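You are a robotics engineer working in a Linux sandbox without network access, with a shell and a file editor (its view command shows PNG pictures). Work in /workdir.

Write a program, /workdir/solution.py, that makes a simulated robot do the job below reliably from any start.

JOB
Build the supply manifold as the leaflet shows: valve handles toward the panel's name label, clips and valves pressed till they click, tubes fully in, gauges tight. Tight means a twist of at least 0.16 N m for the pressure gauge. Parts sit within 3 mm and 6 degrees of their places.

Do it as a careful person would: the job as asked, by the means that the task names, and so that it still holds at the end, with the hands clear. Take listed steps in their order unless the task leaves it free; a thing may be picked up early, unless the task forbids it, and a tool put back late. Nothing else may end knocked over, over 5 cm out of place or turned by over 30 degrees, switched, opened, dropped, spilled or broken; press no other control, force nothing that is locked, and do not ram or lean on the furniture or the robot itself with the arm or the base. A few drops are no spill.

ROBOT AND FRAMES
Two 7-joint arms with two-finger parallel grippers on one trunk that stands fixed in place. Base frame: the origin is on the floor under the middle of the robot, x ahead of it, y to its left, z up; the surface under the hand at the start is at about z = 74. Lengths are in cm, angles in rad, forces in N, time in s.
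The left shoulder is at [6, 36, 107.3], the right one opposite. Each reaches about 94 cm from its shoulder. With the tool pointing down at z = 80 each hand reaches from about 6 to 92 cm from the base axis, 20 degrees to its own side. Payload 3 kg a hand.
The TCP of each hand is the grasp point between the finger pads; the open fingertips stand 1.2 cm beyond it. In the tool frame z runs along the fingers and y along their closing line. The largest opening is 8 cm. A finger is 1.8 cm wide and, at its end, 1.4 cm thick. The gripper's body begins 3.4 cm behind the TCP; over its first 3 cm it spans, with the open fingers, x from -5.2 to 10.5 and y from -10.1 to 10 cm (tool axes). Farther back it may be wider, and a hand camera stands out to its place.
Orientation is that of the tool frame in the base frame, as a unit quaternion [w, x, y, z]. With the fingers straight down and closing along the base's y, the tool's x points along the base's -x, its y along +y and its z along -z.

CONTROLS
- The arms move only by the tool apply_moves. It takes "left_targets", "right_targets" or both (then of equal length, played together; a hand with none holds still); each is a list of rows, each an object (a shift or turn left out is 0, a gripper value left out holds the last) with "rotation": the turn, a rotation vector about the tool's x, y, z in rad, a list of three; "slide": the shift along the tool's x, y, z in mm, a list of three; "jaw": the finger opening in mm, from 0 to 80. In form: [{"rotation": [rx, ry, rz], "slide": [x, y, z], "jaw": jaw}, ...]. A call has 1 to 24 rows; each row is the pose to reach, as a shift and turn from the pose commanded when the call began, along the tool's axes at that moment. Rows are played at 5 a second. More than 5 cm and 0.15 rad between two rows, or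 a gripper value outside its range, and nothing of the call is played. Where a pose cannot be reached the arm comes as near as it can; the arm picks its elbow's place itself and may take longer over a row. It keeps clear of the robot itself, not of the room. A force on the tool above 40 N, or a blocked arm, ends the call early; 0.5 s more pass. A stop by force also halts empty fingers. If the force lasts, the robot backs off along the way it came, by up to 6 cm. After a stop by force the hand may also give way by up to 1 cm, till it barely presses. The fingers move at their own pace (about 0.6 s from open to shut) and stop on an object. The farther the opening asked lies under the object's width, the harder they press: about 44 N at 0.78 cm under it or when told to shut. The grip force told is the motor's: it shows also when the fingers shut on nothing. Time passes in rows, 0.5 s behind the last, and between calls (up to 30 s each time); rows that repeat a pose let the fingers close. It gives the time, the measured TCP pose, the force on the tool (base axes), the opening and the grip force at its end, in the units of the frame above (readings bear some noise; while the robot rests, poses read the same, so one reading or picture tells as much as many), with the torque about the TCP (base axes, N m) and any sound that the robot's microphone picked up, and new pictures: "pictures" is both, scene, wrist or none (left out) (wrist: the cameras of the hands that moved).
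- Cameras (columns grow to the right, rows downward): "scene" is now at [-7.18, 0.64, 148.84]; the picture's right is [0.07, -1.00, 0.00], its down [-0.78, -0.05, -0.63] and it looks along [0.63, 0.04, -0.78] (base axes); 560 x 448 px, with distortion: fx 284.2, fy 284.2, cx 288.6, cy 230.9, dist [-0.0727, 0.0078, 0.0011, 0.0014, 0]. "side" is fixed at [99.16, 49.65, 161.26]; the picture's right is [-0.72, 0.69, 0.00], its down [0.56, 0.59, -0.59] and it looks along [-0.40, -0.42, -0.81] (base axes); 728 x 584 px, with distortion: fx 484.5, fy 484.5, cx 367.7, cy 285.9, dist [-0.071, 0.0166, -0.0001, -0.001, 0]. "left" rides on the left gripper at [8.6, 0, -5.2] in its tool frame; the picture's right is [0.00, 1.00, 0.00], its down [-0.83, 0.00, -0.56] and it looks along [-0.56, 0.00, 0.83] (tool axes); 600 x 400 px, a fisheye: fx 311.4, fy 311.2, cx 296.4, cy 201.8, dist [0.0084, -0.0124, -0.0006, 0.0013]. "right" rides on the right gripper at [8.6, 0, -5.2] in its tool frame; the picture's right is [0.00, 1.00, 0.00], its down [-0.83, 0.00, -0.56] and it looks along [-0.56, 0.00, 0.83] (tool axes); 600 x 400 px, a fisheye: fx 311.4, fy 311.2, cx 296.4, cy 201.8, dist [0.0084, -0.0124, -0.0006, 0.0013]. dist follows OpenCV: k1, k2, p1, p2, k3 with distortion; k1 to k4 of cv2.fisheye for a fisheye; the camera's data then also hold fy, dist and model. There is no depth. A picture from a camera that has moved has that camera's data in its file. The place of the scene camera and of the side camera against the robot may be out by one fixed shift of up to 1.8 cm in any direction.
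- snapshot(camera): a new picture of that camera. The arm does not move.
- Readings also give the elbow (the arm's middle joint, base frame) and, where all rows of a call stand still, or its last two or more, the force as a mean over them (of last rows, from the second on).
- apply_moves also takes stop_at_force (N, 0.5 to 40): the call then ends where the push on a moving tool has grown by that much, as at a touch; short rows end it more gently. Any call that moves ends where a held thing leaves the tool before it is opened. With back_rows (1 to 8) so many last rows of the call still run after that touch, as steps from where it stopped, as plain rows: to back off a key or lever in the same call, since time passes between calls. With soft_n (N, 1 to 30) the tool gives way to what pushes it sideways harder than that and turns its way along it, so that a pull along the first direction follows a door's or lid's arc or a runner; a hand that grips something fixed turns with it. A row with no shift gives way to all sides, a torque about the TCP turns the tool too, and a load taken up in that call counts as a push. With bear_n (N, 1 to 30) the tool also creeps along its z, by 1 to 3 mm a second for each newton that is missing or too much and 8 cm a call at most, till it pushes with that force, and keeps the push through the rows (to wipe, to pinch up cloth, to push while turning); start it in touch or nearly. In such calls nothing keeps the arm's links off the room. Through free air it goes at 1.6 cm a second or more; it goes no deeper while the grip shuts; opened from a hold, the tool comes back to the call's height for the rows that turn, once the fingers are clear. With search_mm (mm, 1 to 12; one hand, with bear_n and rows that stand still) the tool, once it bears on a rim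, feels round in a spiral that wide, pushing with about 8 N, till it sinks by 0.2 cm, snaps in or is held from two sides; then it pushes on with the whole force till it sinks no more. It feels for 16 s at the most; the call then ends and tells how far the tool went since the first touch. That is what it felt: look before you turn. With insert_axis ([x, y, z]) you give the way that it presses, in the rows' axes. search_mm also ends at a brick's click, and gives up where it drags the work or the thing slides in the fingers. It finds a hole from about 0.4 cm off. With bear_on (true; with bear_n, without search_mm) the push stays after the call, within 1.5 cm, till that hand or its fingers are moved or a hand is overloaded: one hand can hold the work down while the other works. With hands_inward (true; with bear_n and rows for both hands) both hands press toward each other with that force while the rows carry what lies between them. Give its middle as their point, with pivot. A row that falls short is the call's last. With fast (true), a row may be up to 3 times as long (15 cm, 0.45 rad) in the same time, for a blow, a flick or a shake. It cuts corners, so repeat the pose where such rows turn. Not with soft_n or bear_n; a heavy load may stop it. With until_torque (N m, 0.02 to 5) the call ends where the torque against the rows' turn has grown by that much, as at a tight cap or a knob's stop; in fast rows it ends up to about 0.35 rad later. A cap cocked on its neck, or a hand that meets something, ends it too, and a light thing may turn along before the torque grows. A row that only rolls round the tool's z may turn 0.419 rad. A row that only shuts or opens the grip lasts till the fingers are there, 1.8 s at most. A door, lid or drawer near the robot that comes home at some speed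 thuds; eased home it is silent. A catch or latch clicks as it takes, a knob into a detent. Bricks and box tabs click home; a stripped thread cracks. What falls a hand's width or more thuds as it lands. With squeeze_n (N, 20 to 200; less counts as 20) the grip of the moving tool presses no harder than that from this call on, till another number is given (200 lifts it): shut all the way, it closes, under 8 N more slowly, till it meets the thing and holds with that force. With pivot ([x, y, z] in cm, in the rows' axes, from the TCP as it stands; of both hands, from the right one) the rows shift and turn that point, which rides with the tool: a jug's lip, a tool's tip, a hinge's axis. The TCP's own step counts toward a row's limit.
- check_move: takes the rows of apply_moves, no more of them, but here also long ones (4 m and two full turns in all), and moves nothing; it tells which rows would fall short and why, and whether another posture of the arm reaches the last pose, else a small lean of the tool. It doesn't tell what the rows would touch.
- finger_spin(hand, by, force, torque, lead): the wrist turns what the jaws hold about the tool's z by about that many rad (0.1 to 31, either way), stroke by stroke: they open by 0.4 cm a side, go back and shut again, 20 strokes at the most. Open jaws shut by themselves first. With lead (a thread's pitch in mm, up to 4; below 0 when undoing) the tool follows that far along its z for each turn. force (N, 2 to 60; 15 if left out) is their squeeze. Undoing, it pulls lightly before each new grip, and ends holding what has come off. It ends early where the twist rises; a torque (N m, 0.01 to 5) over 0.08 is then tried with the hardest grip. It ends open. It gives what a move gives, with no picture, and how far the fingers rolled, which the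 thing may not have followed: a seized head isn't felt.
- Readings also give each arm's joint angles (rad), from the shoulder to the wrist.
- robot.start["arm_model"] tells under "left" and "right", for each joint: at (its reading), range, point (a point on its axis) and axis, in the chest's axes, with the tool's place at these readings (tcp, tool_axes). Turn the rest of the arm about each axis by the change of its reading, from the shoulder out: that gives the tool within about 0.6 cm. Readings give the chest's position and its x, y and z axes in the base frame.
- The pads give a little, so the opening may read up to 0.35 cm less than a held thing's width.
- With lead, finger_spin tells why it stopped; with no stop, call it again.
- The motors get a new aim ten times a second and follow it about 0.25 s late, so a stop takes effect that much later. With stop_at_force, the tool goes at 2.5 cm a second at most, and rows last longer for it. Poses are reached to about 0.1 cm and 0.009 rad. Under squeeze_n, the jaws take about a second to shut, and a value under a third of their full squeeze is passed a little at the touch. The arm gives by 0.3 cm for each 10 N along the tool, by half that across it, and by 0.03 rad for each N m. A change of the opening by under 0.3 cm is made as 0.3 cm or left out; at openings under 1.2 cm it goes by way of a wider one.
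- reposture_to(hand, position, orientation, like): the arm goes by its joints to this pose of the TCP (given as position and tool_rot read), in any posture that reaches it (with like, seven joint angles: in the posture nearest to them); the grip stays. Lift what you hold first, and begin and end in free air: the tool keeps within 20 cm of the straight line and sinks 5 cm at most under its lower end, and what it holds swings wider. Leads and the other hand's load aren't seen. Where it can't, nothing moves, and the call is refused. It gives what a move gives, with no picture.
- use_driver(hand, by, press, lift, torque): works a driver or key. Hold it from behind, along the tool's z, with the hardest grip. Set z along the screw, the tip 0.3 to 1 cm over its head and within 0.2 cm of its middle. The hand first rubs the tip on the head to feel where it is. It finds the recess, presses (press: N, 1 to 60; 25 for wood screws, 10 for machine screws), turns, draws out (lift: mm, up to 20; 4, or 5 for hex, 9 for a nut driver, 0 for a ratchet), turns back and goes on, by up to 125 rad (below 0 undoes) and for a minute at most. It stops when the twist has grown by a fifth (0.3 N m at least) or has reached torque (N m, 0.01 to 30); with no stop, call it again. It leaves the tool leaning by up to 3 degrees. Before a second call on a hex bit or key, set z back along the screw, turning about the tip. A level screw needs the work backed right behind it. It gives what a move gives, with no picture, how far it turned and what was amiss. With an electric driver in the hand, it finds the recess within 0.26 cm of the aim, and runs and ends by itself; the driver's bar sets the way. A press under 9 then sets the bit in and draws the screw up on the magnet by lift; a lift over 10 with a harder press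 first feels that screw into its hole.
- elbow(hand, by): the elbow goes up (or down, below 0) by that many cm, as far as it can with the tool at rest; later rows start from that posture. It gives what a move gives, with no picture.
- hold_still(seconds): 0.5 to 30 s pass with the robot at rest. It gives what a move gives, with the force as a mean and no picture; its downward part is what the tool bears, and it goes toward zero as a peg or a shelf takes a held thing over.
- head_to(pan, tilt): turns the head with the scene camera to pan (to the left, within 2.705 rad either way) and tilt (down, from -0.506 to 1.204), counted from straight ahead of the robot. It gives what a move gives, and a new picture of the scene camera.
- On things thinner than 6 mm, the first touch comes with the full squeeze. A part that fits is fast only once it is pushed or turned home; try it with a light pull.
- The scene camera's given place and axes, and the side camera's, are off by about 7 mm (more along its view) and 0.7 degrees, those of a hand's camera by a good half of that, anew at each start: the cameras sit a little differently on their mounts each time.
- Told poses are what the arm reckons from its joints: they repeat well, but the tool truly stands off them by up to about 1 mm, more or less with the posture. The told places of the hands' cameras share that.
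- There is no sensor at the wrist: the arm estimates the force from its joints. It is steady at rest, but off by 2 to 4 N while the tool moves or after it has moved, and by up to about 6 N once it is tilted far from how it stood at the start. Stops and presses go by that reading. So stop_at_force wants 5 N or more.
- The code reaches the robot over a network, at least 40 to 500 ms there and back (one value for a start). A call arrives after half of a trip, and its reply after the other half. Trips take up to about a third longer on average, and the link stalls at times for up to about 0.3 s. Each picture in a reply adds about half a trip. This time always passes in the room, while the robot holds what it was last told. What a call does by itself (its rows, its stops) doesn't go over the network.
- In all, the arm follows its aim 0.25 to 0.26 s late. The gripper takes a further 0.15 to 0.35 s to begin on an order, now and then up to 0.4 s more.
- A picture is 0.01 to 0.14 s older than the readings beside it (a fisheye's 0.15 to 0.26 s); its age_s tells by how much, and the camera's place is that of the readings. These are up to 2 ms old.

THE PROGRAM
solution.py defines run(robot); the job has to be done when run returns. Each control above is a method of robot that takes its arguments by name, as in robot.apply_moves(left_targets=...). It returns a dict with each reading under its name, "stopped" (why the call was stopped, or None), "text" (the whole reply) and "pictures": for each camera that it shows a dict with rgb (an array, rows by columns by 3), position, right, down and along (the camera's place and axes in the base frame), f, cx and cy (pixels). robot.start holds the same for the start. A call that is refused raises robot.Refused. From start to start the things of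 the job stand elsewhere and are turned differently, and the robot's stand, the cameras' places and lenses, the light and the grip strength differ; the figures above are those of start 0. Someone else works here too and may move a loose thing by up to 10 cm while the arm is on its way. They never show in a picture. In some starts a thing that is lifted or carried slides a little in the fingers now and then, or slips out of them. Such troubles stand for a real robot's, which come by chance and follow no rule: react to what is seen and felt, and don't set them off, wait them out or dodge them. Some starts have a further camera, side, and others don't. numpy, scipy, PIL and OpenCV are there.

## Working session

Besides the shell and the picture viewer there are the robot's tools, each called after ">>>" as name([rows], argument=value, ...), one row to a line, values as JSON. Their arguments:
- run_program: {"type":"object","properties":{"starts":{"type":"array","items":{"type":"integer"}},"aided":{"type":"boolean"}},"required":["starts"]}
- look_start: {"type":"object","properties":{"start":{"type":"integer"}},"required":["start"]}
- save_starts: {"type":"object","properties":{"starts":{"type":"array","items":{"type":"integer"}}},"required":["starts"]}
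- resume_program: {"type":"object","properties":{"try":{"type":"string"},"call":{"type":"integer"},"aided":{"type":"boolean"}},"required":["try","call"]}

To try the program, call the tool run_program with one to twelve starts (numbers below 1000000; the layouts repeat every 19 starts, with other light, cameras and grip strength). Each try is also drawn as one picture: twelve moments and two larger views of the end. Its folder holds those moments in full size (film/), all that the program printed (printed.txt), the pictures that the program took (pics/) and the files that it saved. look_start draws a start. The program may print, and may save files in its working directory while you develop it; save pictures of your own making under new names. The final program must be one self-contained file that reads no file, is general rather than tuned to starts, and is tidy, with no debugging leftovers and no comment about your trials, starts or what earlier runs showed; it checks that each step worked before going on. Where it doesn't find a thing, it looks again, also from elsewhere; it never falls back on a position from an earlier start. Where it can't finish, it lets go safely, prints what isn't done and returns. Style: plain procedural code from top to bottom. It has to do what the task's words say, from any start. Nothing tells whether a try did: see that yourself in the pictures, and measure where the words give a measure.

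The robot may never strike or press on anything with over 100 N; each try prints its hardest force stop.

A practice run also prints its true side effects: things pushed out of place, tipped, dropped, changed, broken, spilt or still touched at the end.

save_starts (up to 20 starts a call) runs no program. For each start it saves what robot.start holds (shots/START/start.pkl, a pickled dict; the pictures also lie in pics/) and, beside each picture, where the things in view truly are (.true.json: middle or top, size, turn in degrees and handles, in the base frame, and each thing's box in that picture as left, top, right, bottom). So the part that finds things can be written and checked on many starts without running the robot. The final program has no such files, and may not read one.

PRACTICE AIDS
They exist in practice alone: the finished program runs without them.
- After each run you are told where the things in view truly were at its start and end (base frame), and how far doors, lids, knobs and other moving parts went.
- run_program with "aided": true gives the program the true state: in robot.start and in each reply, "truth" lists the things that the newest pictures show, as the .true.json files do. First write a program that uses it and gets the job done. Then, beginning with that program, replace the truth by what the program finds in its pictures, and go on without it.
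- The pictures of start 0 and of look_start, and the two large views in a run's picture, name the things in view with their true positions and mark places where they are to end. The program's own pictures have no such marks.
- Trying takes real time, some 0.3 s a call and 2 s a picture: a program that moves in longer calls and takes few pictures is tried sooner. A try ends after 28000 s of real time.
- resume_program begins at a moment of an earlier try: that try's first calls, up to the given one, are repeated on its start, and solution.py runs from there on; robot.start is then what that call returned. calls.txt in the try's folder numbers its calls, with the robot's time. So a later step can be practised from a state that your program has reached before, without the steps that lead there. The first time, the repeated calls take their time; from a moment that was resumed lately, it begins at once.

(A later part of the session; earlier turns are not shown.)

```bash
cd /workdir && ls && wc -l src/*.py
```

```text
G.json
a.txt
alldet.sh
allmock.sh
allplan.sh
b.txt
base.py
build.py
callsof.py
crop.py
det
det.py
det_bak
dev.py
drops.py
e.py
e1.py
e10.py
e11.py
e12.py
e13.py
e14.py
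e15.py
e16.py
e2.py
e3.py
e3b.py
e3lib.py
e4.py
e5.py
e6.py
e7.py
e8.py
e9.py
ed.py
ev.py
expo_base.txt
fit.pkl
fitshape.py
held.py
kin_test.py
la.npy
labels.py
lb.npy
lib.py
mc.py
mc_tube_base.txt
mock.py
montage.py
mv.py
mv2.py
old_x_dev.py
pics
ps.txt
rep.py
runs
s9.pkl
seg.py
shots
slides.py
slipctx.py
slips.py
solution.py
src
src_016
src_018
src_019
src_020
src_021
src_022
src_023
src_024
src_027
st.py
start0
t.py
t1.py
t10.py
t11.py
t12.py
t13.py
t14.py
t15.py
t16.py
t17.py
t18.py
t19.py
t2.py
t20.py
t21.py
t22.py
t23.py
t24.py
t25.py
t26.py
t27.py
t28.py
t29.py
t3.py
t30.py
t31.py
t32.py
t33.py
t34.py
t35.py
t36.py
t37.py
t38.py
t39.py
t4.py
t40.py
t41.py
t42.py
t43.py
t44.py
t45.py
t5.py
t6.py
t7.py
t8.py
t8b.py
t9.py
trace.py
train.py
v
vyaw.py
why.py
x1.py
x2.py
yaw.py
   120 src/a_head.py
    84 src/b_kin.py
   201 src/c_shapes.py
   344 src/d_move.py
   303 src/e_see.py
   306 src/f_find.py
   311 src/g_grasp.py
   323 src/h_look.py
   530 src/i_work.py
   115 src/x_dev.py
  2637 total
```

```bash
cd /workdir && cat src/a_head.py src/b_kin.py src/c_shapes.py
```

```text
"""Builds the supply manifold with two arms and their hand cameras.

The hands' cameras survey the table, and models of the parts are fitted to the pictures' edges. The leaflet's steps
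are then taken one by one: a part is picked up, passed to the other hand where that turns it upright, lined up over
its seat by sight, pressed home or spun tight, and looked at again. A step that fails is retried after a new look.

Lengths are in cm and angles in rad. A pose is a 4 x 4 matrix; most helpers also take stacks of them.
"""
import contextlib
import functools
import itertools
import math
from types import SimpleNamespace

import cv2
import numpy as np
from scipy import ndimage, sparse
from scipy.linalg import block_diag
from scipy.sparse.csgraph import dijkstra
from scipy.spatial.distance import cdist
from scipy.spatial.transform import Rotation

ARMS = ("left", "right")
OTHER = {"left": "right", "right": "left"}
SIDE = {"left": 1.0, "right": -1.0}
X, Y, Z = np.eye(3)

state = SimpleNamespace()


class Setback(Exception):
    """A step did not work out; the caller may look again and retry it."""


def among(thing, things):
    return any(thing is other for other in things)


# ---------------------------------------------------------------- poses

def norm(v):
    return np.linalg.norm(v, axis=-1)


def unit(v):
    v = np.asarray(v, float)
    return v / np.maximum(norm(v), 1e-12)[..., None]


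def pose(position=(0, 0, 0), rotation=np.eye(3)):
    position, rotation = np.asarray(position, float), np.asarray(rotation, float)
    out = np.zeros(np.broadcast_shapes(position.shape[:-1], rotation.shape[:-2]) + (4, 4))
    out[..., :3, :3], out[..., :3, 3], out[..., 3, 3] = rotation, position, 1.0
    return out


def shift(x=0.0, y=0.0, z=0.0):
    return pose(np.stack(np.broadcast_arrays(x, y, z), -1))


def spin(vector):
    """The pose that turns by a rotation vector."""
    vector = np.asarray(vector, float)
    matrix = Rotation.from_rotvec(vector.reshape(-1, 3)).as_matrix()
    return pose(rotation=matrix.reshape(vector.shape + (3,)))


def turn(axis, angle):
    return spin(np.asarray(angle, float)[..., None] * axis)


def turn_vector(poses):
    vector = Rotation.from_matrix(poses[..., :3, :3].reshape(-1, 3, 3)).as_rotvec()
    return vector.reshape(poses.shape[:-2] + (3,))


def inverse(poses):
    back = np.swapaxes(poses[..., :3, :3], -1, -2)
    return pose(-(back @ poses[..., :3, 3:])[..., 0], back)


def place(poses, points):
    """Points (n, 3) carried by a pose, or by each of a stack of poses."""
    return np.asarray(points, float) @ np.swapaxes(poses[..., :3, :3], -1, -2) + poses[..., None, :3, 3]


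def frame(position, z_axis, x_hint):
    z_axis = unit(z_axis)
    y_axis = unit(np.cross(z_axis, x_hint))
    return pose(position, np.stack(np.broadcast_arrays(np.cross(y_axis, z_axis), y_axis, z_axis), -1))


def moved(poses, offset):
    """Poses shifted along the base's axes."""
    return pose(poses[..., :3, 3] + offset, poses[..., :3, :3])


def gap(first, second):
    """Distance and angle between poses."""
    step = inverse(first) @ second
    return norm(step[..., :3, 3]), norm(turn_vector(step))


def blend(first, second, shares):
    step = inverse(first) @ second
    shares = np.asarray(shares, float)[:, None]
    return first @ moved(spin(shares * turn_vector(step)), shares * step[:3, 3])


def combinations(*choices):
    """All products of one pose from each stack, in order."""
    out = np.eye(4)[None]
    for stack in choices:
        out = (out[:, None] @ np.reshape(stack, (1, -1, 4, 4))).reshape(-1, 4, 4)
    return out


DOWN = turn(Y, math.pi)


# ---------------------------------------------------------------- the arms' kinematics

def read_arm_model(arm):
    """An arm's joint axes and its tool in the base frame, as the robot tells them."""
    told = state.reply["arm_model"][arm]
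    chest = pose(state.reply["chest position"], np.transpose(state.reply["chest axes"]))
    axes = unit(np.array(told["axis"]) @ chest[:3, :3].T)
    cross = np.array([np.cross(np.eye(3), axis) for axis in axes])
    tool = chest @ frame(told["tcp"], told["tool_axes"][2], told["tool_axes"][0])
    return SimpleNamespace(at=np.array(told["at"]), limits=np.array(told["range"]), axes=axes, cross=cross,
                           points=place(chest, told["point"]), tool=tool)


def forward(arm, angles):
    """Tool poses, Jacobians and joint centres for a stack of joint angles."""
    model = state.model[arm]
    change = (angles - model.at)[..., None, None]
    turns = np.eye(3) + np.sin(change) * model.cross + (1 - np.cos(change)) * (model.cross @ model.cross)
    links = pose(model.points - (turns @ model.points[..., None])[..., 0], turns)
    for joint in range(1, 7):
        links[:, joint] = links[:, joint - 1] @ links[:, joint]
    axes = (links[..., :3, :3] @ model.axes[..., None])[..., 0]
    centres = (links[..., :3, :3] @ model.points[..., None])[..., 0] + links[..., :3, 3]
    tool = links[:, 6] @ model.tool
    jacobian = np.concatenate([np.cross(axes, tool[:, None, :3, 3] - centres) / 30, axes], -1)
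    return tool, np.swapaxes(jacobian, 1, 2), centres


def track(arm, angles, goals, rounds, free=np.ones(7)):
    """Least joint motion toward the goals, as the arm makes it. Gives the angles and what is missed."""
    for done in range(rounds + 1):
        tool, jacobian, _ = forward(arm, angles)
        error = np.concatenate([(goals[:, :3, 3] - tool[:, :3, 3]) / 30, turn_vector(goals @ inverse(tool))], 1)
        if done == rounds:
            return angles, norm(error) * 30
        jacobian = jacobian * free
        across = np.swapaxes(jacobian, 1, 2)
        step = (across @ np.linalg.solve(jacobian @ across + 2e-4 * np.eye(6), error[..., None]))[..., 0]
        angles = angles + step / np.maximum(1.0, np.abs(step).max(1, keepdims=True) / 0.5)


def joint_room(arm, angles):
    """How far the tightest joint is from its end; a stretched elbow counts as an end."""
    low, high = state.model[arm].limits.T
    return np.minimum(np.minimum(angles - low, high - angles).min(-1), angles[..., 3] - 0.62)


def room_to_keep(arm, angles):
    """The room that a way from these angles must leave: a little, or at least as much as they have."""
    return min(0.03, joint_room(arm, angles) - 0.02)


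# The joints that may move while the elbow stays up.
ELBOW_UP = np.array([1, 1, 0, 1, 1, 1, 1.0])


def posture(arm, goals):
    """Elbow-up joint angles for the goals, and their room to the joints' ends (below 0: out of reach)."""
    model = state.model[arm]
    ahead = goals[:, :3, 3] - 15 * goals[:, :3, 2] - model.points[0]
    angles = np.tile([0.0, 0.2, 0.0, 2.0, 0.0, 1.0, -0.8], (len(goals), 1))
    angles[:, 0] = np.arctan2(ahead[:, 1], ahead[:, 0]) * model.axes[0, 2]
    tool = forward(arm, angles)[0]
    swing = np.cross(tool[:, :3, 2], goals[:, :3, 2])
    swing = unit(swing) * np.arctan2(norm(swing), (tool[:, :3, 2] * goals[:, :3, 2]).sum(1))[:, None]
    roll = turn_vector(inverse(spin(swing) @ tool) @ goals)[:, 2]
    angles[:, 6] += roll * np.sign(model.axes[6] @ model.tool[:3, 2])
    angles, missed = track(arm, angles, goals, 10, free=ELBOW_UP)
    middle = model.limits[6].mean()
    angles[:, 6] = (angles[:, 6] - middle + math.pi) % (2 * math.pi) - math.pi + middle
    return angles, np.where(missed < 0.05, joint_room(arm, angles), -1.0)


def follow(arm, start, paths):
    """Joint angles along a stack of tool paths, and each path's least room to the joints' ends."""
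    angles = np.broadcast_to(start, (len(paths), 7))
    trail, room = [], np.full(len(paths), np.inf)
    for index in range(paths.shape[1]):
        angles, missed = track(arm, angles, paths[:, index], 2)
        room = np.minimum(room, np.where(missed < 0.3, joint_room(arm, angles), -1.0))
        trail.append(angles)
    return np.stack(trail, 1), room


# ---------------------------------------------------------------- shapes of the parts and of the hand

COLOURS = ("green", "wood", "brass", "copper", "red", "blue", "black", "white", "other")
SOLID = np.dtype([("pose", float, (4, 4)), ("half", float, 3), ("round", bool), ("colour", int)])

TABLE = 74.0
BOARD, PANEL = 0.9, 1.85
ROW = {"red": 5.0, "blue": -3.8}
SADDLE, PIN = 12.2, 2.06
STUBS, NIPPLE = (-8.4, -3.0, 2.4), 8.0
LEAN = 0.52
PEG, PEGS = 0.45, np.array([(x, y, 0) for x in (4, -2) for y in (-10.5, -3.5, 3.5)] + [(-0.4, 11, 0)])


def box(centre, size, colour="other", turned=np.eye(4)):
    return shift(*centre) @ turned, np.array(size) / 2, False, COLOURS.index(colour)


def rod(centre, radius, length, colour="other", turned=np.eye(4)):
    return shift(*centre) @ turned, (radius, radius, length / 2), True, COLOURS.index(colour)


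def panel_shape(colour):
    """The plate with its name label toward -y, and two saddles with pins for each header."""
    solids = [box((0, 0, PANEL / 2), (32.85, 18.85, PANEL), "wood"), box((0, -8.5, PANEL), (12, 1.4, 0.04), "white")]
    for colour, row in ROW.items():
        solids.append(box((0, row - 2.8, PANEL), (7, 1.6, 0.04), colour))
        for end in (-1, 1):
            solids.append(box((end * SADDLE, row, 2.24), (2.0, 5.6, 0.78), colour))
            solids.append(box((end * 14.51, row, 2.95), (0.76, 2.38, 2.2), colour))
            for side in (-1, 1):
                solids.append(rod((end * SADDLE, row + side * PIN, 4.1), 0.49, 2.94, colour))
                solids.append(rod((end * SADDLE, row + side * PIN, 6.13), 0.27, 1.14))
    return solids


def board_shape(colour):
    return [box((0, 0, BOARD / 2), (23.85, 29.85, BOARD), "wood")]


def leaflet_shape(colour):
    return [box((0, 0, 15), (0.3, 42, 30), "white")]


def header_shape(colour):
    """The bar with its coloured ends, the gauge's nipple and three stubs for the valves."""
    solids = [box((0, 0, 0), (26.3, 2.9, 2.9), "brass"), rod((NIPPLE, 0, 2.15), 0.6, 1.4, "brass")]
    solids += [box((end * 13.55, 0, 0), (0.8, 2.75, 2.75), colour) for end in (-1, 1)]
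    for along in STUBS:
        solids += [rod((along, 0, 1.67), 1.22, 0.45, "brass"), rod((along, 0, 2.83), 0.77, 1.88, "copper"),
                   rod((along, 0, 3.78), 0.59, 0.04, "black")]
    return solids


def clip_shape(colour):
    return [box((0, 0, 0), (1.8, 5.8, 1.18), "black")]


def gauge_shape(colour):
    return [rod((0, 0, 1.03), 2.08, 1.68, "black"), rod((0, 0, 2.04), 1.87, 0.34, "black"),
            rod((0, 0, 2.22), 1.82, 0.04, "white"), rod((0, 0, -0.98), 1.04, 2.35, "brass")]


def valve_shape(colour):
    return [rod((0, 0, 0), 1.3, 5.2, "brass"), rod((0, 0, 0), 1.38, 1.8, "brass"),
            rod((0, 0, 2.78), 1.25, 0.36, "black"), rod((0, 0, -2.78), 1.25, 0.36, "black"),
            rod((0, -1.7, 0), 0.38, 0.8, "brass", turn(X, math.pi / 2)),
            box((0, -2.35, 0), (0.85, 0.6, 3.25), colour)]


def tube_shape(colour):
    return [rod((0, 0, 0), 0.79, 7.5, colour)]


SHAPES = {"panel": panel_shape, "board": board_shape, "leaflet": leaflet_shape, "header": header_shape,
          "clip": clip_shape, "gauge": gauge_shape, "valve": valve_shape, "tube": tube_shape}

PARTS = ("header", "tube", "gauge", "valve", "clip")
ROUND = turn(Z, np.arange(24) * math.pi / 12)
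SYMMETRIES = {"header": ROUND[:1], "clip": ROUND[::12], "gauge": ROUND, "valve": ROUND[:1], "tube": ROUND}

# These parts look alike either way up, but are made to go on one way only.
REVERSIBLE, FLIP = ("clip", "valve", "tube"), turn(Y, math.pi)


def either_way_up(kind):
    return np.array([np.eye(4), FLIP][:1 + (kind in REVERSIBLE)])


PALM = np.array([box((0, 0, -4.9), (4.4, 20.6, 3.0)), box((0, 0, -9.0), (6.0, 20.8, 5.2)),
                 box((-4.0, 0, -6.5), (2.5, 3.4, 4.0)), box((9.3, 0, -6.4), (2.6, 2.6, 2.6), turned=turn(Y, -0.6)),
                 box((5.6, 0, -8.0), (7.0, 1.0, 1.0), turned=turn(Y, -0.4)), box((0, 0, -13.5), (6.4, 19, 4.4)),
                 rod((0, 0, -19), 4.6, 16)], SOLID)


def finger_shape(opening):
    solids = []
    for side in (-1, 1):
        solids += [box((0, side * (opening / 2 + 0.73), 0.3), (1.8, 1.46, 1.8)),
                   box((0, side * (opening / 2 + 1.4), -1.1), (2.0, 1.4, 1.0)),
                   box((0, side * (opening / 2 + 1.7), -2.5), (2.1, 1.9, 1.8))]
    return np.array(solids, SOLID)


def placed(where, solids, grown=0.0):
    solids = solids.copy()
    solids["pose"] = where @ solids["pose"]
    solids["half"] += grown
    return solids


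def surface(solids, spacing):
    """Points on the solids' surfaces, edges included."""
    points = []
    for solid in solids:
        half = solid["half"]
        ticks = [np.linspace(-reach, reach, 1 + math.ceil(2 * reach / spacing)) for reach in half]
        if solid["round"]:
            rings = [(half[0], z) for z in ticks[2]]
            rings += [(radius, end * half[2]) for radius in ticks[0][:-1] if radius >= 0 for end in (-1, 1)]
            own = np.array([(radius * math.cos(angle), radius * math.sin(angle), z) for radius, z in rings
                            for angle in np.linspace(0, 2 * math.pi, 2 + int(7 * radius / spacing))[:-1]])
        else:
            own = np.stack(np.meshgrid(*ticks), -1).reshape(-1, 3)
            own = own[(np.abs(own) > half - 1e-9).any(1)]
        points.append(place(solid["pose"], own))
    return np.concatenate(points)


def distance_to(solids, points):
    """Distance from points (..., 3) to the nearest solid; below 0 inside."""
    flat, back = np.float32(points).reshape(-1, 3).T, np.float32(inverse(solids["pose"]))
    own = np.abs(back[:, :3, :3] @ flat + back[:, :3, 3:])
    own[solids["round"], 0], own[solids["round"], 1] = np.hypot(*own[solids["round"], :2].swapaxes(0, 1)), 0
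    beyond = own - np.float32(solids["half"])[..., None]
    distances = np.sqrt((np.maximum(beyond, 0) ** 2).sum(1)) + np.minimum(beyond.max(1), 0)
    return distances.min(0).reshape(np.shape(points)[:-1])


def cast(solids, origins, rays):
    """For unit rays: the distance to the first solid that each meets, and its index (-1: none)."""
    origins = np.broadcast_to(origins, rays.shape)
    centres = solids["pose"][:, :3, 3]
    ahead = rays @ centres.T - (rays * origins).sum(1)[:, None]
    apart = (centres ** 2).sum(1) - 2 * origins @ centres.T + (origins ** 2).sum(1)[:, None] - ahead ** 2
    ray, index = np.nonzero(apart < (solids["half"] ** 2).sum(1))
    axes, half, is_round = solids["pose"][index, :3, :3], solids["half"][index], solids["round"][index]
    start = np.einsum("ni,nij->nj", origins[ray] - centres[index], axes)
    way = np.einsum("ni,nij->nj", rays[ray], axes) + 1e-12
    middle, reach = -start / way, half / np.abs(way)
    slope = (way[:, :2] ** 2).sum(1)
    closest = -(start[:, :2] * way[:, :2]).sum(1) / slope
    inside = (half[:, 0] ** 2 - ((start[:, :2] + closest[:, None] * way[:, :2]) ** 2).sum(1)) / slope
    middle[is_round, :2] = closest[is_round, None]
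    reach[is_round, :2] = (np.sign(inside) * np.sqrt(np.abs(inside)))[is_round, None]
    enter, leave = (middle - reach).max(1), (middle + reach).min(1)
    hits = np.nonzero((enter < leave) & (enter > 0))[0]
    hits = hits[np.argsort(-enter[hits])]
    depth, first = np.full(len(rays), np.inf), np.full(len(rays), -1)
    depth[ray[hits]], first[ray[hits]] = enter[hits], index[hits]
    return depth, first


def rims(solids, spacing):
    """Points on the solids' sharp edges, with the edge's direction, its two faces' normals and its solid."""
    found, owners = [], []
    for index, solid in enumerate(solids):
        half, own = solid["half"], []
        if solid["round"]:
            for angle in np.linspace(0, 2 * math.pi, max(12, int(6.3 * half[0] / spacing)), endpoint=False):
                out = math.cos(angle) * X + math.sin(angle) * Y
                own += [(half * (out + cap), np.cross(Z, out), out, cap) for cap in (Z, -Z)]
        else:
            for along, first, second in ((X, Y, Z), (Y, Z, X), (Z, X, Y)):
                count = round(2 * half @ along / spacing)
                for step, one, two in itertools.product(range(count), (first, -first), (second, -second)):
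                    own.append((half * (along * ((2 * step + 1) / count - 1) + one + two), along, one, two))
        own = np.reshape(own, (-1, 4, 3)) @ solid["pose"][:3, :3].T
        own[:, 0] += solid["pose"][:3, 3]
        found.append(own)
        owners += [index] * len(own)
    return np.concatenate(found), np.array(owners)


@functools.lru_cache(None)
def shape_of(kind, colour):
    solids = np.array(SHAPES[kind](colour), SOLID)
    size = (norm(solids["pose"][:, :3, 3]) + norm(solids["half"])).max()
    spacing = 0.25 if size < 8 else 0.5
    return dict(solids=solids, size=size, spacing=spacing, rims=rims(solids, spacing),
                dense=surface(solids, 0.18), points=surface(solids, 2 * spacing))


def new_thing(kind, colour, where):
    return SimpleNamespace(kind=kind, colour=colour, pose=where, mounted=False, top_known=False,
                           **shape_of(kind, colour))


PALM_POINTS = np.concatenate([surface(PALM[:5], 0.8), surface(PALM[5:], 1.5)])
```

```bash
cd /workdir && cat src/d_move.py
```

```text
# ---------------------------------------------------------------- free space

CELL, CORNER, CELLS = 0.2, np.array([10.0, -90.0]), (600, 900)
MARGINS, WIDE, NARROW, WALL = (0.1, 0.3, 0.6, 1.0, 2.0), 2.0, 1.0, 200


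def cells_of(points):
    return tuple(np.clip((points[..., axis] - CORNER[axis]) / CELL, 0, CELLS[axis] - 1).astype(int) for axis in (0, 1))


def disc(radius):
    span = np.arange(-math.ceil(radius), math.ceil(radius) + 1)
    return (np.hypot(span[:, None], span) <= radius + 0.01).astype(np.uint8)


def height_map(without=()):
    """The height of everything known to stand on the table."""
    heights = state.ground.copy()
    for thing in standing():
        if not among(thing, without):
            points = place(thing.pose, thing.dense)
            np.maximum.at(heights, cells_of(points), points[:, 2].astype(np.float32))
    return heights


def obstacles(without=()):
    """Height maps, widened by each of the margins."""
    heights = height_map(without)
    return [cv2.dilate(heights, disc(margin / CELL)) for margin in MARGINS]


def room_around(maps, poses, points, above=1.0):
    """The widest margin that the points keep at each pose; `above` scales its upright part."""
    room = np.zeros(len(poses))
    for first in range(0, len(poses), 500):
        part = np.float32(poses[first:first + 500, :3])
        there = (part[..., :3] @ np.float32(points).T + part[..., 3:]).swapaxes(1, 2)
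        rows, columns = cells_of(there)
        cells, alive = rows * CELLS[1] + columns, np.arange(len(there))
        for margin, heights in zip(MARGINS, maps):
            alive = alive[(there[alive, :, 2] - heights.take(cells[alive])).min(1) > above * margin + 0.05]
            room[first + alive] = margin
    return room


# Balls that cover an arm: the joint that each hangs on, its radius, and its offsets along the joints' axes.
LINKS = [(0, 6.5, {1: -6}), (0, 6.5, {1: 6}), (0, 6.5, {2: 12}), (0, 6.5, {2: 22}), (3, 6.5, {3: -6}), (3, 6.5, {3: 6}),
         (5, 6.5, {4: -32}), (5, 6.5, {4: -24}), (5, 5, {4: -17, 5: 6}), (5, 4.5, {4: -9, 5: 8}), (5, 6, {5: 7}),
         (5, 5.5, {}), (6, 5, {6: -15}), (6, 5, {6: -7})]
LINK_JOINTS, LINK_RADII = (np.array([link[column] for link in LINKS]) for column in (0, 1))
LINK_OFFSETS = np.array([[offsets.get(joint, 0) for joint in range(7)] for _, _, offsets in LINKS])
HAND_BALLS = np.array([(0, -6, -7), (0, 6, -7), (6, 0, -6), (0, 0, -2), (0, 4, -14), (0, 0, -21)])
UNDERSIDE = unit([(*around[:2, 0], -slope) for slope in (0.2, 1.2) for around in ROUND[::3]] + [-Z])


def link_balls(arm, angles):
    """Centres of the balls along an arm; the arms are each other's mirror image."""
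    _, jacobian, centres = forward(arm, angles)
    return centres[:, LINK_JOINTS] - SIDE[arm] * LINK_OFFSETS @ np.swapaxes(jacobian[:, 3:], 1, 2)


def links_room(maps, arm, angles, berth=WIDE):
    """How far an arm's links keep from the walls and above what is on the table, beyond their berth."""
    balls = link_balls(arm, angles)
    walls = ((state.back, state.left) - balls[..., :2]).min(2) - LINK_RADII
    points = balls[:, 6:, None] + (LINK_RADII[6:, None, None] + 1.5 * berth - 2) * UNDERSIDE
    heights = maps[-1][cells_of(points)]
    return np.minimum(walls.min(1) - 3, (points[..., 2] - heights * (heights < WALL)).min((1, 2)) - 2)


def arms_apart(arm, angles, other_angles):
    """The distance between the arms, and between each arm and the other's hand."""
    own, other = (np.concatenate([link_balls(which, at), place(forward(which, at)[0], HAND_BALLS)], 1)
                  for which, at in ((arm, angles), (OTHER[arm], other_angles)))
    radii = np.append(LINK_RADII, [5.5] * len(HAND_BALLS))
    gaps = norm(own[:, :, None] - other[:, None]) - radii[:, None] - radii
    gaps[:, len(LINKS):, len(LINKS):] = np.inf
    return gaps.min((1, 2))


# ---------------------------------------------------------------- moving

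LEG, ALOFT = np.linspace(0, 1, 6), 134


def tool_pose(arm):
    w, x, y, z = state.reply[f"{arm}_tool_rot"]
    return pose(state.reply[f"{arm}_position"], Rotation.from_quat([x, y, z, w]).as_matrix())


def joints(arm):
    return np.array(state.reply[f"{arm}_joint angles"])


def opening(arm):
    return state.reply[f"{arm}_opening"]


def force(arm):
    return np.array(state.reply[f"{arm}_wrist_force"])


def command(control, **arguments):
    """Calls one of the robot's controls, counts the clicks heard, and lets what is held follow the hands."""
    try:
        state.reply = getattr(state.robot, control)(**arguments)
    except state.robot.Refused as refusal:
        raise Setback(f"{control} was refused: {refusal}")
    state.clicks += "snap" in state.reply["text"]
    for arm, hold in state.holds.items():
        hold.thing.pose = tool_pose(arm) @ inverse(hold.grasp)
    return state.reply


def rows_for(arm, path, jaw=None):
    steps = inverse(tool_pose(arm)) @ path
    grip = {} if jaw is None else {"jaw": float(np.clip(jaw * 10, 0, 80))}
    return [{"rotation": rotation.tolist(), "slide": (step[:3, 3] * 10).tolist(), **grip}
            for step, rotation in zip(steps, turn_vector(steps))]


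def play(arm, path, jaw=None, **options):
    return command("apply_moves", **{f"{arm}_targets": rows_for(arm, np.asarray(path), jaw)}, **options)


def paced(corners, pace):
    """Poses through the corners, at most `pace` cm apart and with a like limit on their turn."""
    distances, angles = gap(corners[:-1], corners[1:])
    marks = np.concatenate([[0], np.cumsum(np.maximum(distances / pace, angles / min(0.125, pace * 0.05)) + 1e-6)])
    path = []
    for mark in np.linspace(0, marks[-1], 1 + math.ceil(marks[-1]))[1:]:
        leg = min(np.searchsorted(marks, mark) - 1, len(corners) - 2)
        path.append(blend(corners[leg], corners[leg + 1], [(mark - marks[leg]) / (marks[leg + 1] - marks[leg])])[0])


def failure(arm, where, message):
    """The setback of a hand at a pose; such poses are shunned from now on."""
    state.failed.append((arm, where))
    return Setback(message)


def ill_luck(arm, tools):
    """The cost of the failures that a hand has met with near each pose."""
    return sum(2.5 * (norm(tools[:, :2, 3] - where[:2, 3]) < 5) * (gap(where, tools)[1] < 0.5)
               for which, where in state.failed if which == arm)


def glide(arm, corners, pace=2.0, jaw=None, **options):
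    """Moves through the given poses and checks that the tool got there."""
    path = paced(np.concatenate([tool_pose(arm)[None], np.reshape(corners, (-1, 4, 4))]), pace)
    for leg in np.array_split(path, math.ceil(len(path) / 20)):
        reply = play(arm, np.concatenate([leg, leg[-1:]]), jaw, **options)
        if not reply["stopped"] and norm(force(arm)) < 14 and 0.2 < gap(tool_pose(arm), leg[-1])[0] < 2:
            reply = play(arm, [leg[-1]] * 2, jaw, **options)
        distance, angle = gap(tool_pose(arm), leg[-1])
        if reply["stopped"] or distance > 0.6 or angle > 0.04:
            reason = reply["stopped"] or "it fell short"
            raise failure(arm, path[-1], f"the {arm} hand did not get to its aim ({reason})")


def set_jaws(arm, width, **options):
    play(arm, [tool_pose(arm)] * 5, width, **options)


def carried_points(arm):
    """Points on a hand and on its load, which may swing in the fingers, the more so the longer its lever."""
    points = [PALM_POINTS[::3], surface(finger_shape(opening(arm)), 1.0)]
    if arm in state.holds:
        hold = state.holds[arm]
        sway = 0.1 + 0.012 * WEIGHT[hold.thing.kind] * norm(hold.grasp[:3, 3])
        points += list(place(turn(Y, sway * np.array([0, 1, -1])) @ inverse(hold.grasp), hold.thing.points[::3]))
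    return np.concatenate(points)


def carried_solids(arm, tool):
    hold = state.holds.get(arm)
    load = [placed(tool @ inverse(hold.grasp), hold.thing.solids)] if hold else []
    return np.concatenate([hand_solids(tool, opening(arm), False)] + load)


def fall_risk(centres):
    """The chance that a part which fell from each of these places would bounce off the table's front edge."""
    scatter = 0.7 * np.maximum(centres[..., 2] - TABLE - 1.5, 0.5)
    inward = (centres[..., 0] - state.front) / scatter
    return np.where(inward > 0, np.exp(-inward ** 2) / 2, 1.0)


def load_risk(arm, tools):
    """The fall risk of a hand's load at each tool pose."""
    return fall_risk((tools @ inverse(state.holds[arm].grasp))[..., :3, 3]) if arm in state.holds else 0.0


def lines(arm, goal, goal_angles, winding=False):
    """Ways to the goal: up, across with the wrist's natural turn, and down.

    The short ones come first, and with a load those that keep it low and away from the table's edge.
    """
    start, angles = tool_pose(arm), joints(arm)
    shares = np.linspace(0, 1, 25)[:, None]
    turning = forward(arm, angles + shares * (goal_angles - angles))[0]
    turning[0], turning[-1] = start, goal
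    inward = unit((state.model[arm].points[0] - (start[:3, 3] + goal[:3, 3]) / 2) * [1, 1, 0])
    shapes = [(height, height, *bulge * inward) for height in (0, 84, 88, 93, 98, 104, 111) for bulge in (0, 8, -10)]
    if arm in state.holds:
        firsts, lasts = (np.arange(end[2, 3], 105, 3) for end in (start, goal))
        shapes += itertools.product(firsts, lasts, (0, 7, 14), [0], (0, 4))
    if winding:
        chance = np.random.default_rng(len(state.failed))
        shapes = chance.uniform((78, 78, -20, -20, 0), (112, 112, 20, 20, 15), (80, 5))
    paths = []
    for first, last, *bulge in shapes:
        ends = [np.append(end[:2, 3], max(end[2, 3], height)) for end, height in ((start, first), (goal, last))]
        across = pose(ends[0] + shares * (ends[1] - ends[0]) + np.sin(math.pi * shares) * bulge, turning[:, :3, :3])
        paths.append(np.concatenate([blend(start, across[0], LEG), across[1:-1], blend(across[-1], goal, LEG)]))
    paths = np.array(paths)
    trails, rooms = follow(arm, angles, paths)
    drifts = np.abs(trails[:, -1] - goal_angles).max(1)
    costs = (gap(paths[:, :-1], paths[:, 1:])[0] * (1 + 20 * load_risk(arm, paths[:, 1:]))).sum(1)
    costs += 30 * np.maximum(drifts - 0.3, 0)
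    usable = (rooms > room_to_keep(arm, angles)) & (joint_room(arm, trails[:, -1]) > 0.05)
    usable &= drifts < (2 if winding else 0.9)
    return [SimpleNamespace(path=paths[index], trail=trails[index], by_joints=False)
            for index in np.argsort(costs, kind="stable") if usable[index]]


def swings(arm, goal, goal_angles):
    """Ways to the goal, the lowest first: up, or up and away from the shoulder; across by the joints; and down."""
    ends = []
    for tool, angles in ((tool_pose(arm), joints(arm)), (goal, goal_angles)):
        outward = unit((tool[:3, 3] - state.model[arm].points[0]) * [1, 1, 0])
        rises = np.outer([0, 4, 8, 13, 19, 26], Z).tolist() + np.outer([8, 16], Z + 0.5 * outward).tolist()
        paths = moved(tool, np.array(rises)[:, None] * LEG[:, None])
        trails, rooms = follow(arm, angles, paths)
        ends.append([(rise[2], path, trail) for rise, path, trail, room in zip(rises, paths, trails, rooms)
                     if room > room_to_keep(arm, angles)])
    pairs = sorted(itertools.product(*ends), key=lambda pair: pair[0][0] + pair[1][0])
    for (_, up, rising), (_, down, falling) in pairs:
        middle = np.linspace(rising[-1], falling[-1], 25)
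        yield SimpleNamespace(path=np.concatenate([up, forward(arm, middle)[0], down[::-1]]),
                              trail=np.concatenate([rising, middle, falling[::-1]]), by_joints=True)


ROUTES = (lines, swings, functools.partial(lines, winding=True))


def clear_of_other(arm, way, other_angles, berth=WIDE):
    """Whether an arm that goes this way keeps away from the other one, or at least comes no nearer."""
    apart = arms_apart(arm, way.trail, other_angles[None])
    other_hand = carried_solids(OTHER[arm], forward(OTHER[arm], other_angles[None])[0][0])
    hands = distance_to(other_hand, place(way.path, carried_points(arm)[::3])).min(1)
    return apart.min() > min(2 * berth, apart[0] - 0.3) and hands.min() > min(1.5 * berth, hands[0] - 0.3)


def plan_travel(arm, goal, maps, berth, routes=ROUTES, other_angles=None):
    """The first clear way to the goal, or None. The berth round the hand may shrink only right over the way's ends."""
    angles, room = posture(arm, goal[None])
    points = carried_points(arm)
    for way in (way for route in routes if room[0] > 0.03 for way in route(arm, goal, angles[0])):
        fine, links = paced(way.path, 1.2), links_room(maps, arm, way.trail, berth)
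        aside = np.min([norm(fine[:, :2, 3] - end[:2, 3]) + gap(fine, end)[1] * 10 for end in way.path[[0, -1]]], 0)
        if (links.min() > min(0, links[0] - 0.3)
                and (room_around(maps, fine, points) >= np.minimum(aside - 0.2, berth)).all()
                and clear_of_other(arm, way, joints(OTHER[arm]) if other_angles is None else other_angles, berth)):
            return way
    return None


def swing(arm, angles):
    """Takes an arm to a posture by its joints, in short steps so that it keeps to the straight way there."""
    for like in np.linspace(joints(arm), angles, 1 + math.ceil(np.abs(angles - joints(arm)).max() / 0.6))[1:]:
        tool = forward(arm, like[None])[0][0]
        x, y, z, w = Rotation.from_matrix(tool[:3, :3]).as_quat().tolist()
        reply = command("reposture_to", hand=arm, position=tool[:3, 3].tolist(), orientation=[w, x, y, z],
                        like=like.tolist())
        if reply["stopped"]:
            raise failure(arm, tool, f"the {arm} arm was stopped ({reply['stopped']})")


def straighten_elbow(arm, maps):
    """Gives an arm whose elbow has drifted aside its upright posture again, where there is room for that."""
    here = tool_pose(arm)
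    angles, room = posture(arm, here[None])
    trail = np.linspace(joints(arm), angles[0], 20)
    elbows = forward(arm, trail[[0, -1]])[2][:, 3]
    if room[0] > 0.03 and (np.abs(trail[-1] - trail[0]).max() > 0.35 or norm(elbows[1] - elbows[0]) > 5):
        way, links = SimpleNamespace(path=forward(arm, trail)[0], trail=trail), links_room(maps, arm, trail)
        if (room_around(maps, way.path, carried_points(arm)).min() >= 2 and gap(here, way.path)[0].max() < 8
                and links.min() > min(0, links[0] - 0.3) and clear_of_other(arm, way, joints(OTHER[arm]))):
            swing(arm, angles[0])


def go(arm, way, maps, jaw=None):
    """Follows a planned way, more slowly with a load."""
    pace = 3.0 if arm in state.holds else 4.0
    if way.by_joints:
        glide(arm, way.path[len(LEG) - 1], pace)
        swing(arm, way.trail[-len(LEG)])
    glide(arm, way.path[-1] if way.by_joints else way.path, pace, jaw)
    straighten_elbow(arm, maps)


def rest_pose(arm, height=110):
    return shift(37, SIDE[arm] * 36, height) @ DOWN


def find_way(arm, goal, maps, berth):
    """A clear way to the goal, or None; the other hand makes way for it if it holds nothing."""
    other = OTHER[arm]
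    for routes in (ROUTES[:1], ROUTES[1:]):
        way = plan_travel(arm, goal, maps, berth, routes)
        for aside in () if other in state.holds else (rest_pose(other), rest_pose(other, ALOFT)):
            if not way and plan_travel(arm, goal, maps, berth, routes, posture(other, aside[None])[0][0]):
                retreat = plan_travel(other, aside, maps, berth)
                if retreat:
                    go(other, retreat, maps)
                    way = plan_travel(arm, goal, maps, berth, routes)
        if way:
            return way
    return None


def travel(arm, goal, jaw=None, detours=True):
    """Takes the hand through free air to the goal; if need be by way of the open middle, or with a narrower berth."""
    maps = obstacles()
    straighten_elbow(arm, maps)
    for berth in (WIDE, NARROW):
        way = find_way(arm, goal, maps, berth)
        detour = detours and not way and find_way(arm, shift(52, SIDE[arm] * 22, 102) @ DOWN, maps, berth)
        if detour:
            go(arm, detour, maps)
            way = find_way(arm, goal, maps, berth)
        if way:
            return go(arm, way, maps, jaw)
    raise failure(arm, goal, f"no clear way for the {arm} hand")


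def retire(arm):
    """Takes a hand out of the way, as far as that can be done."""
    for aside in (rest_pose(arm), rest_pose(arm, ALOFT), moved(tool_pose(arm), 10 * Z)):
        try:
            return travel(arm, aside)
        except Setback as setback:
            print("Setback:", setback)
```

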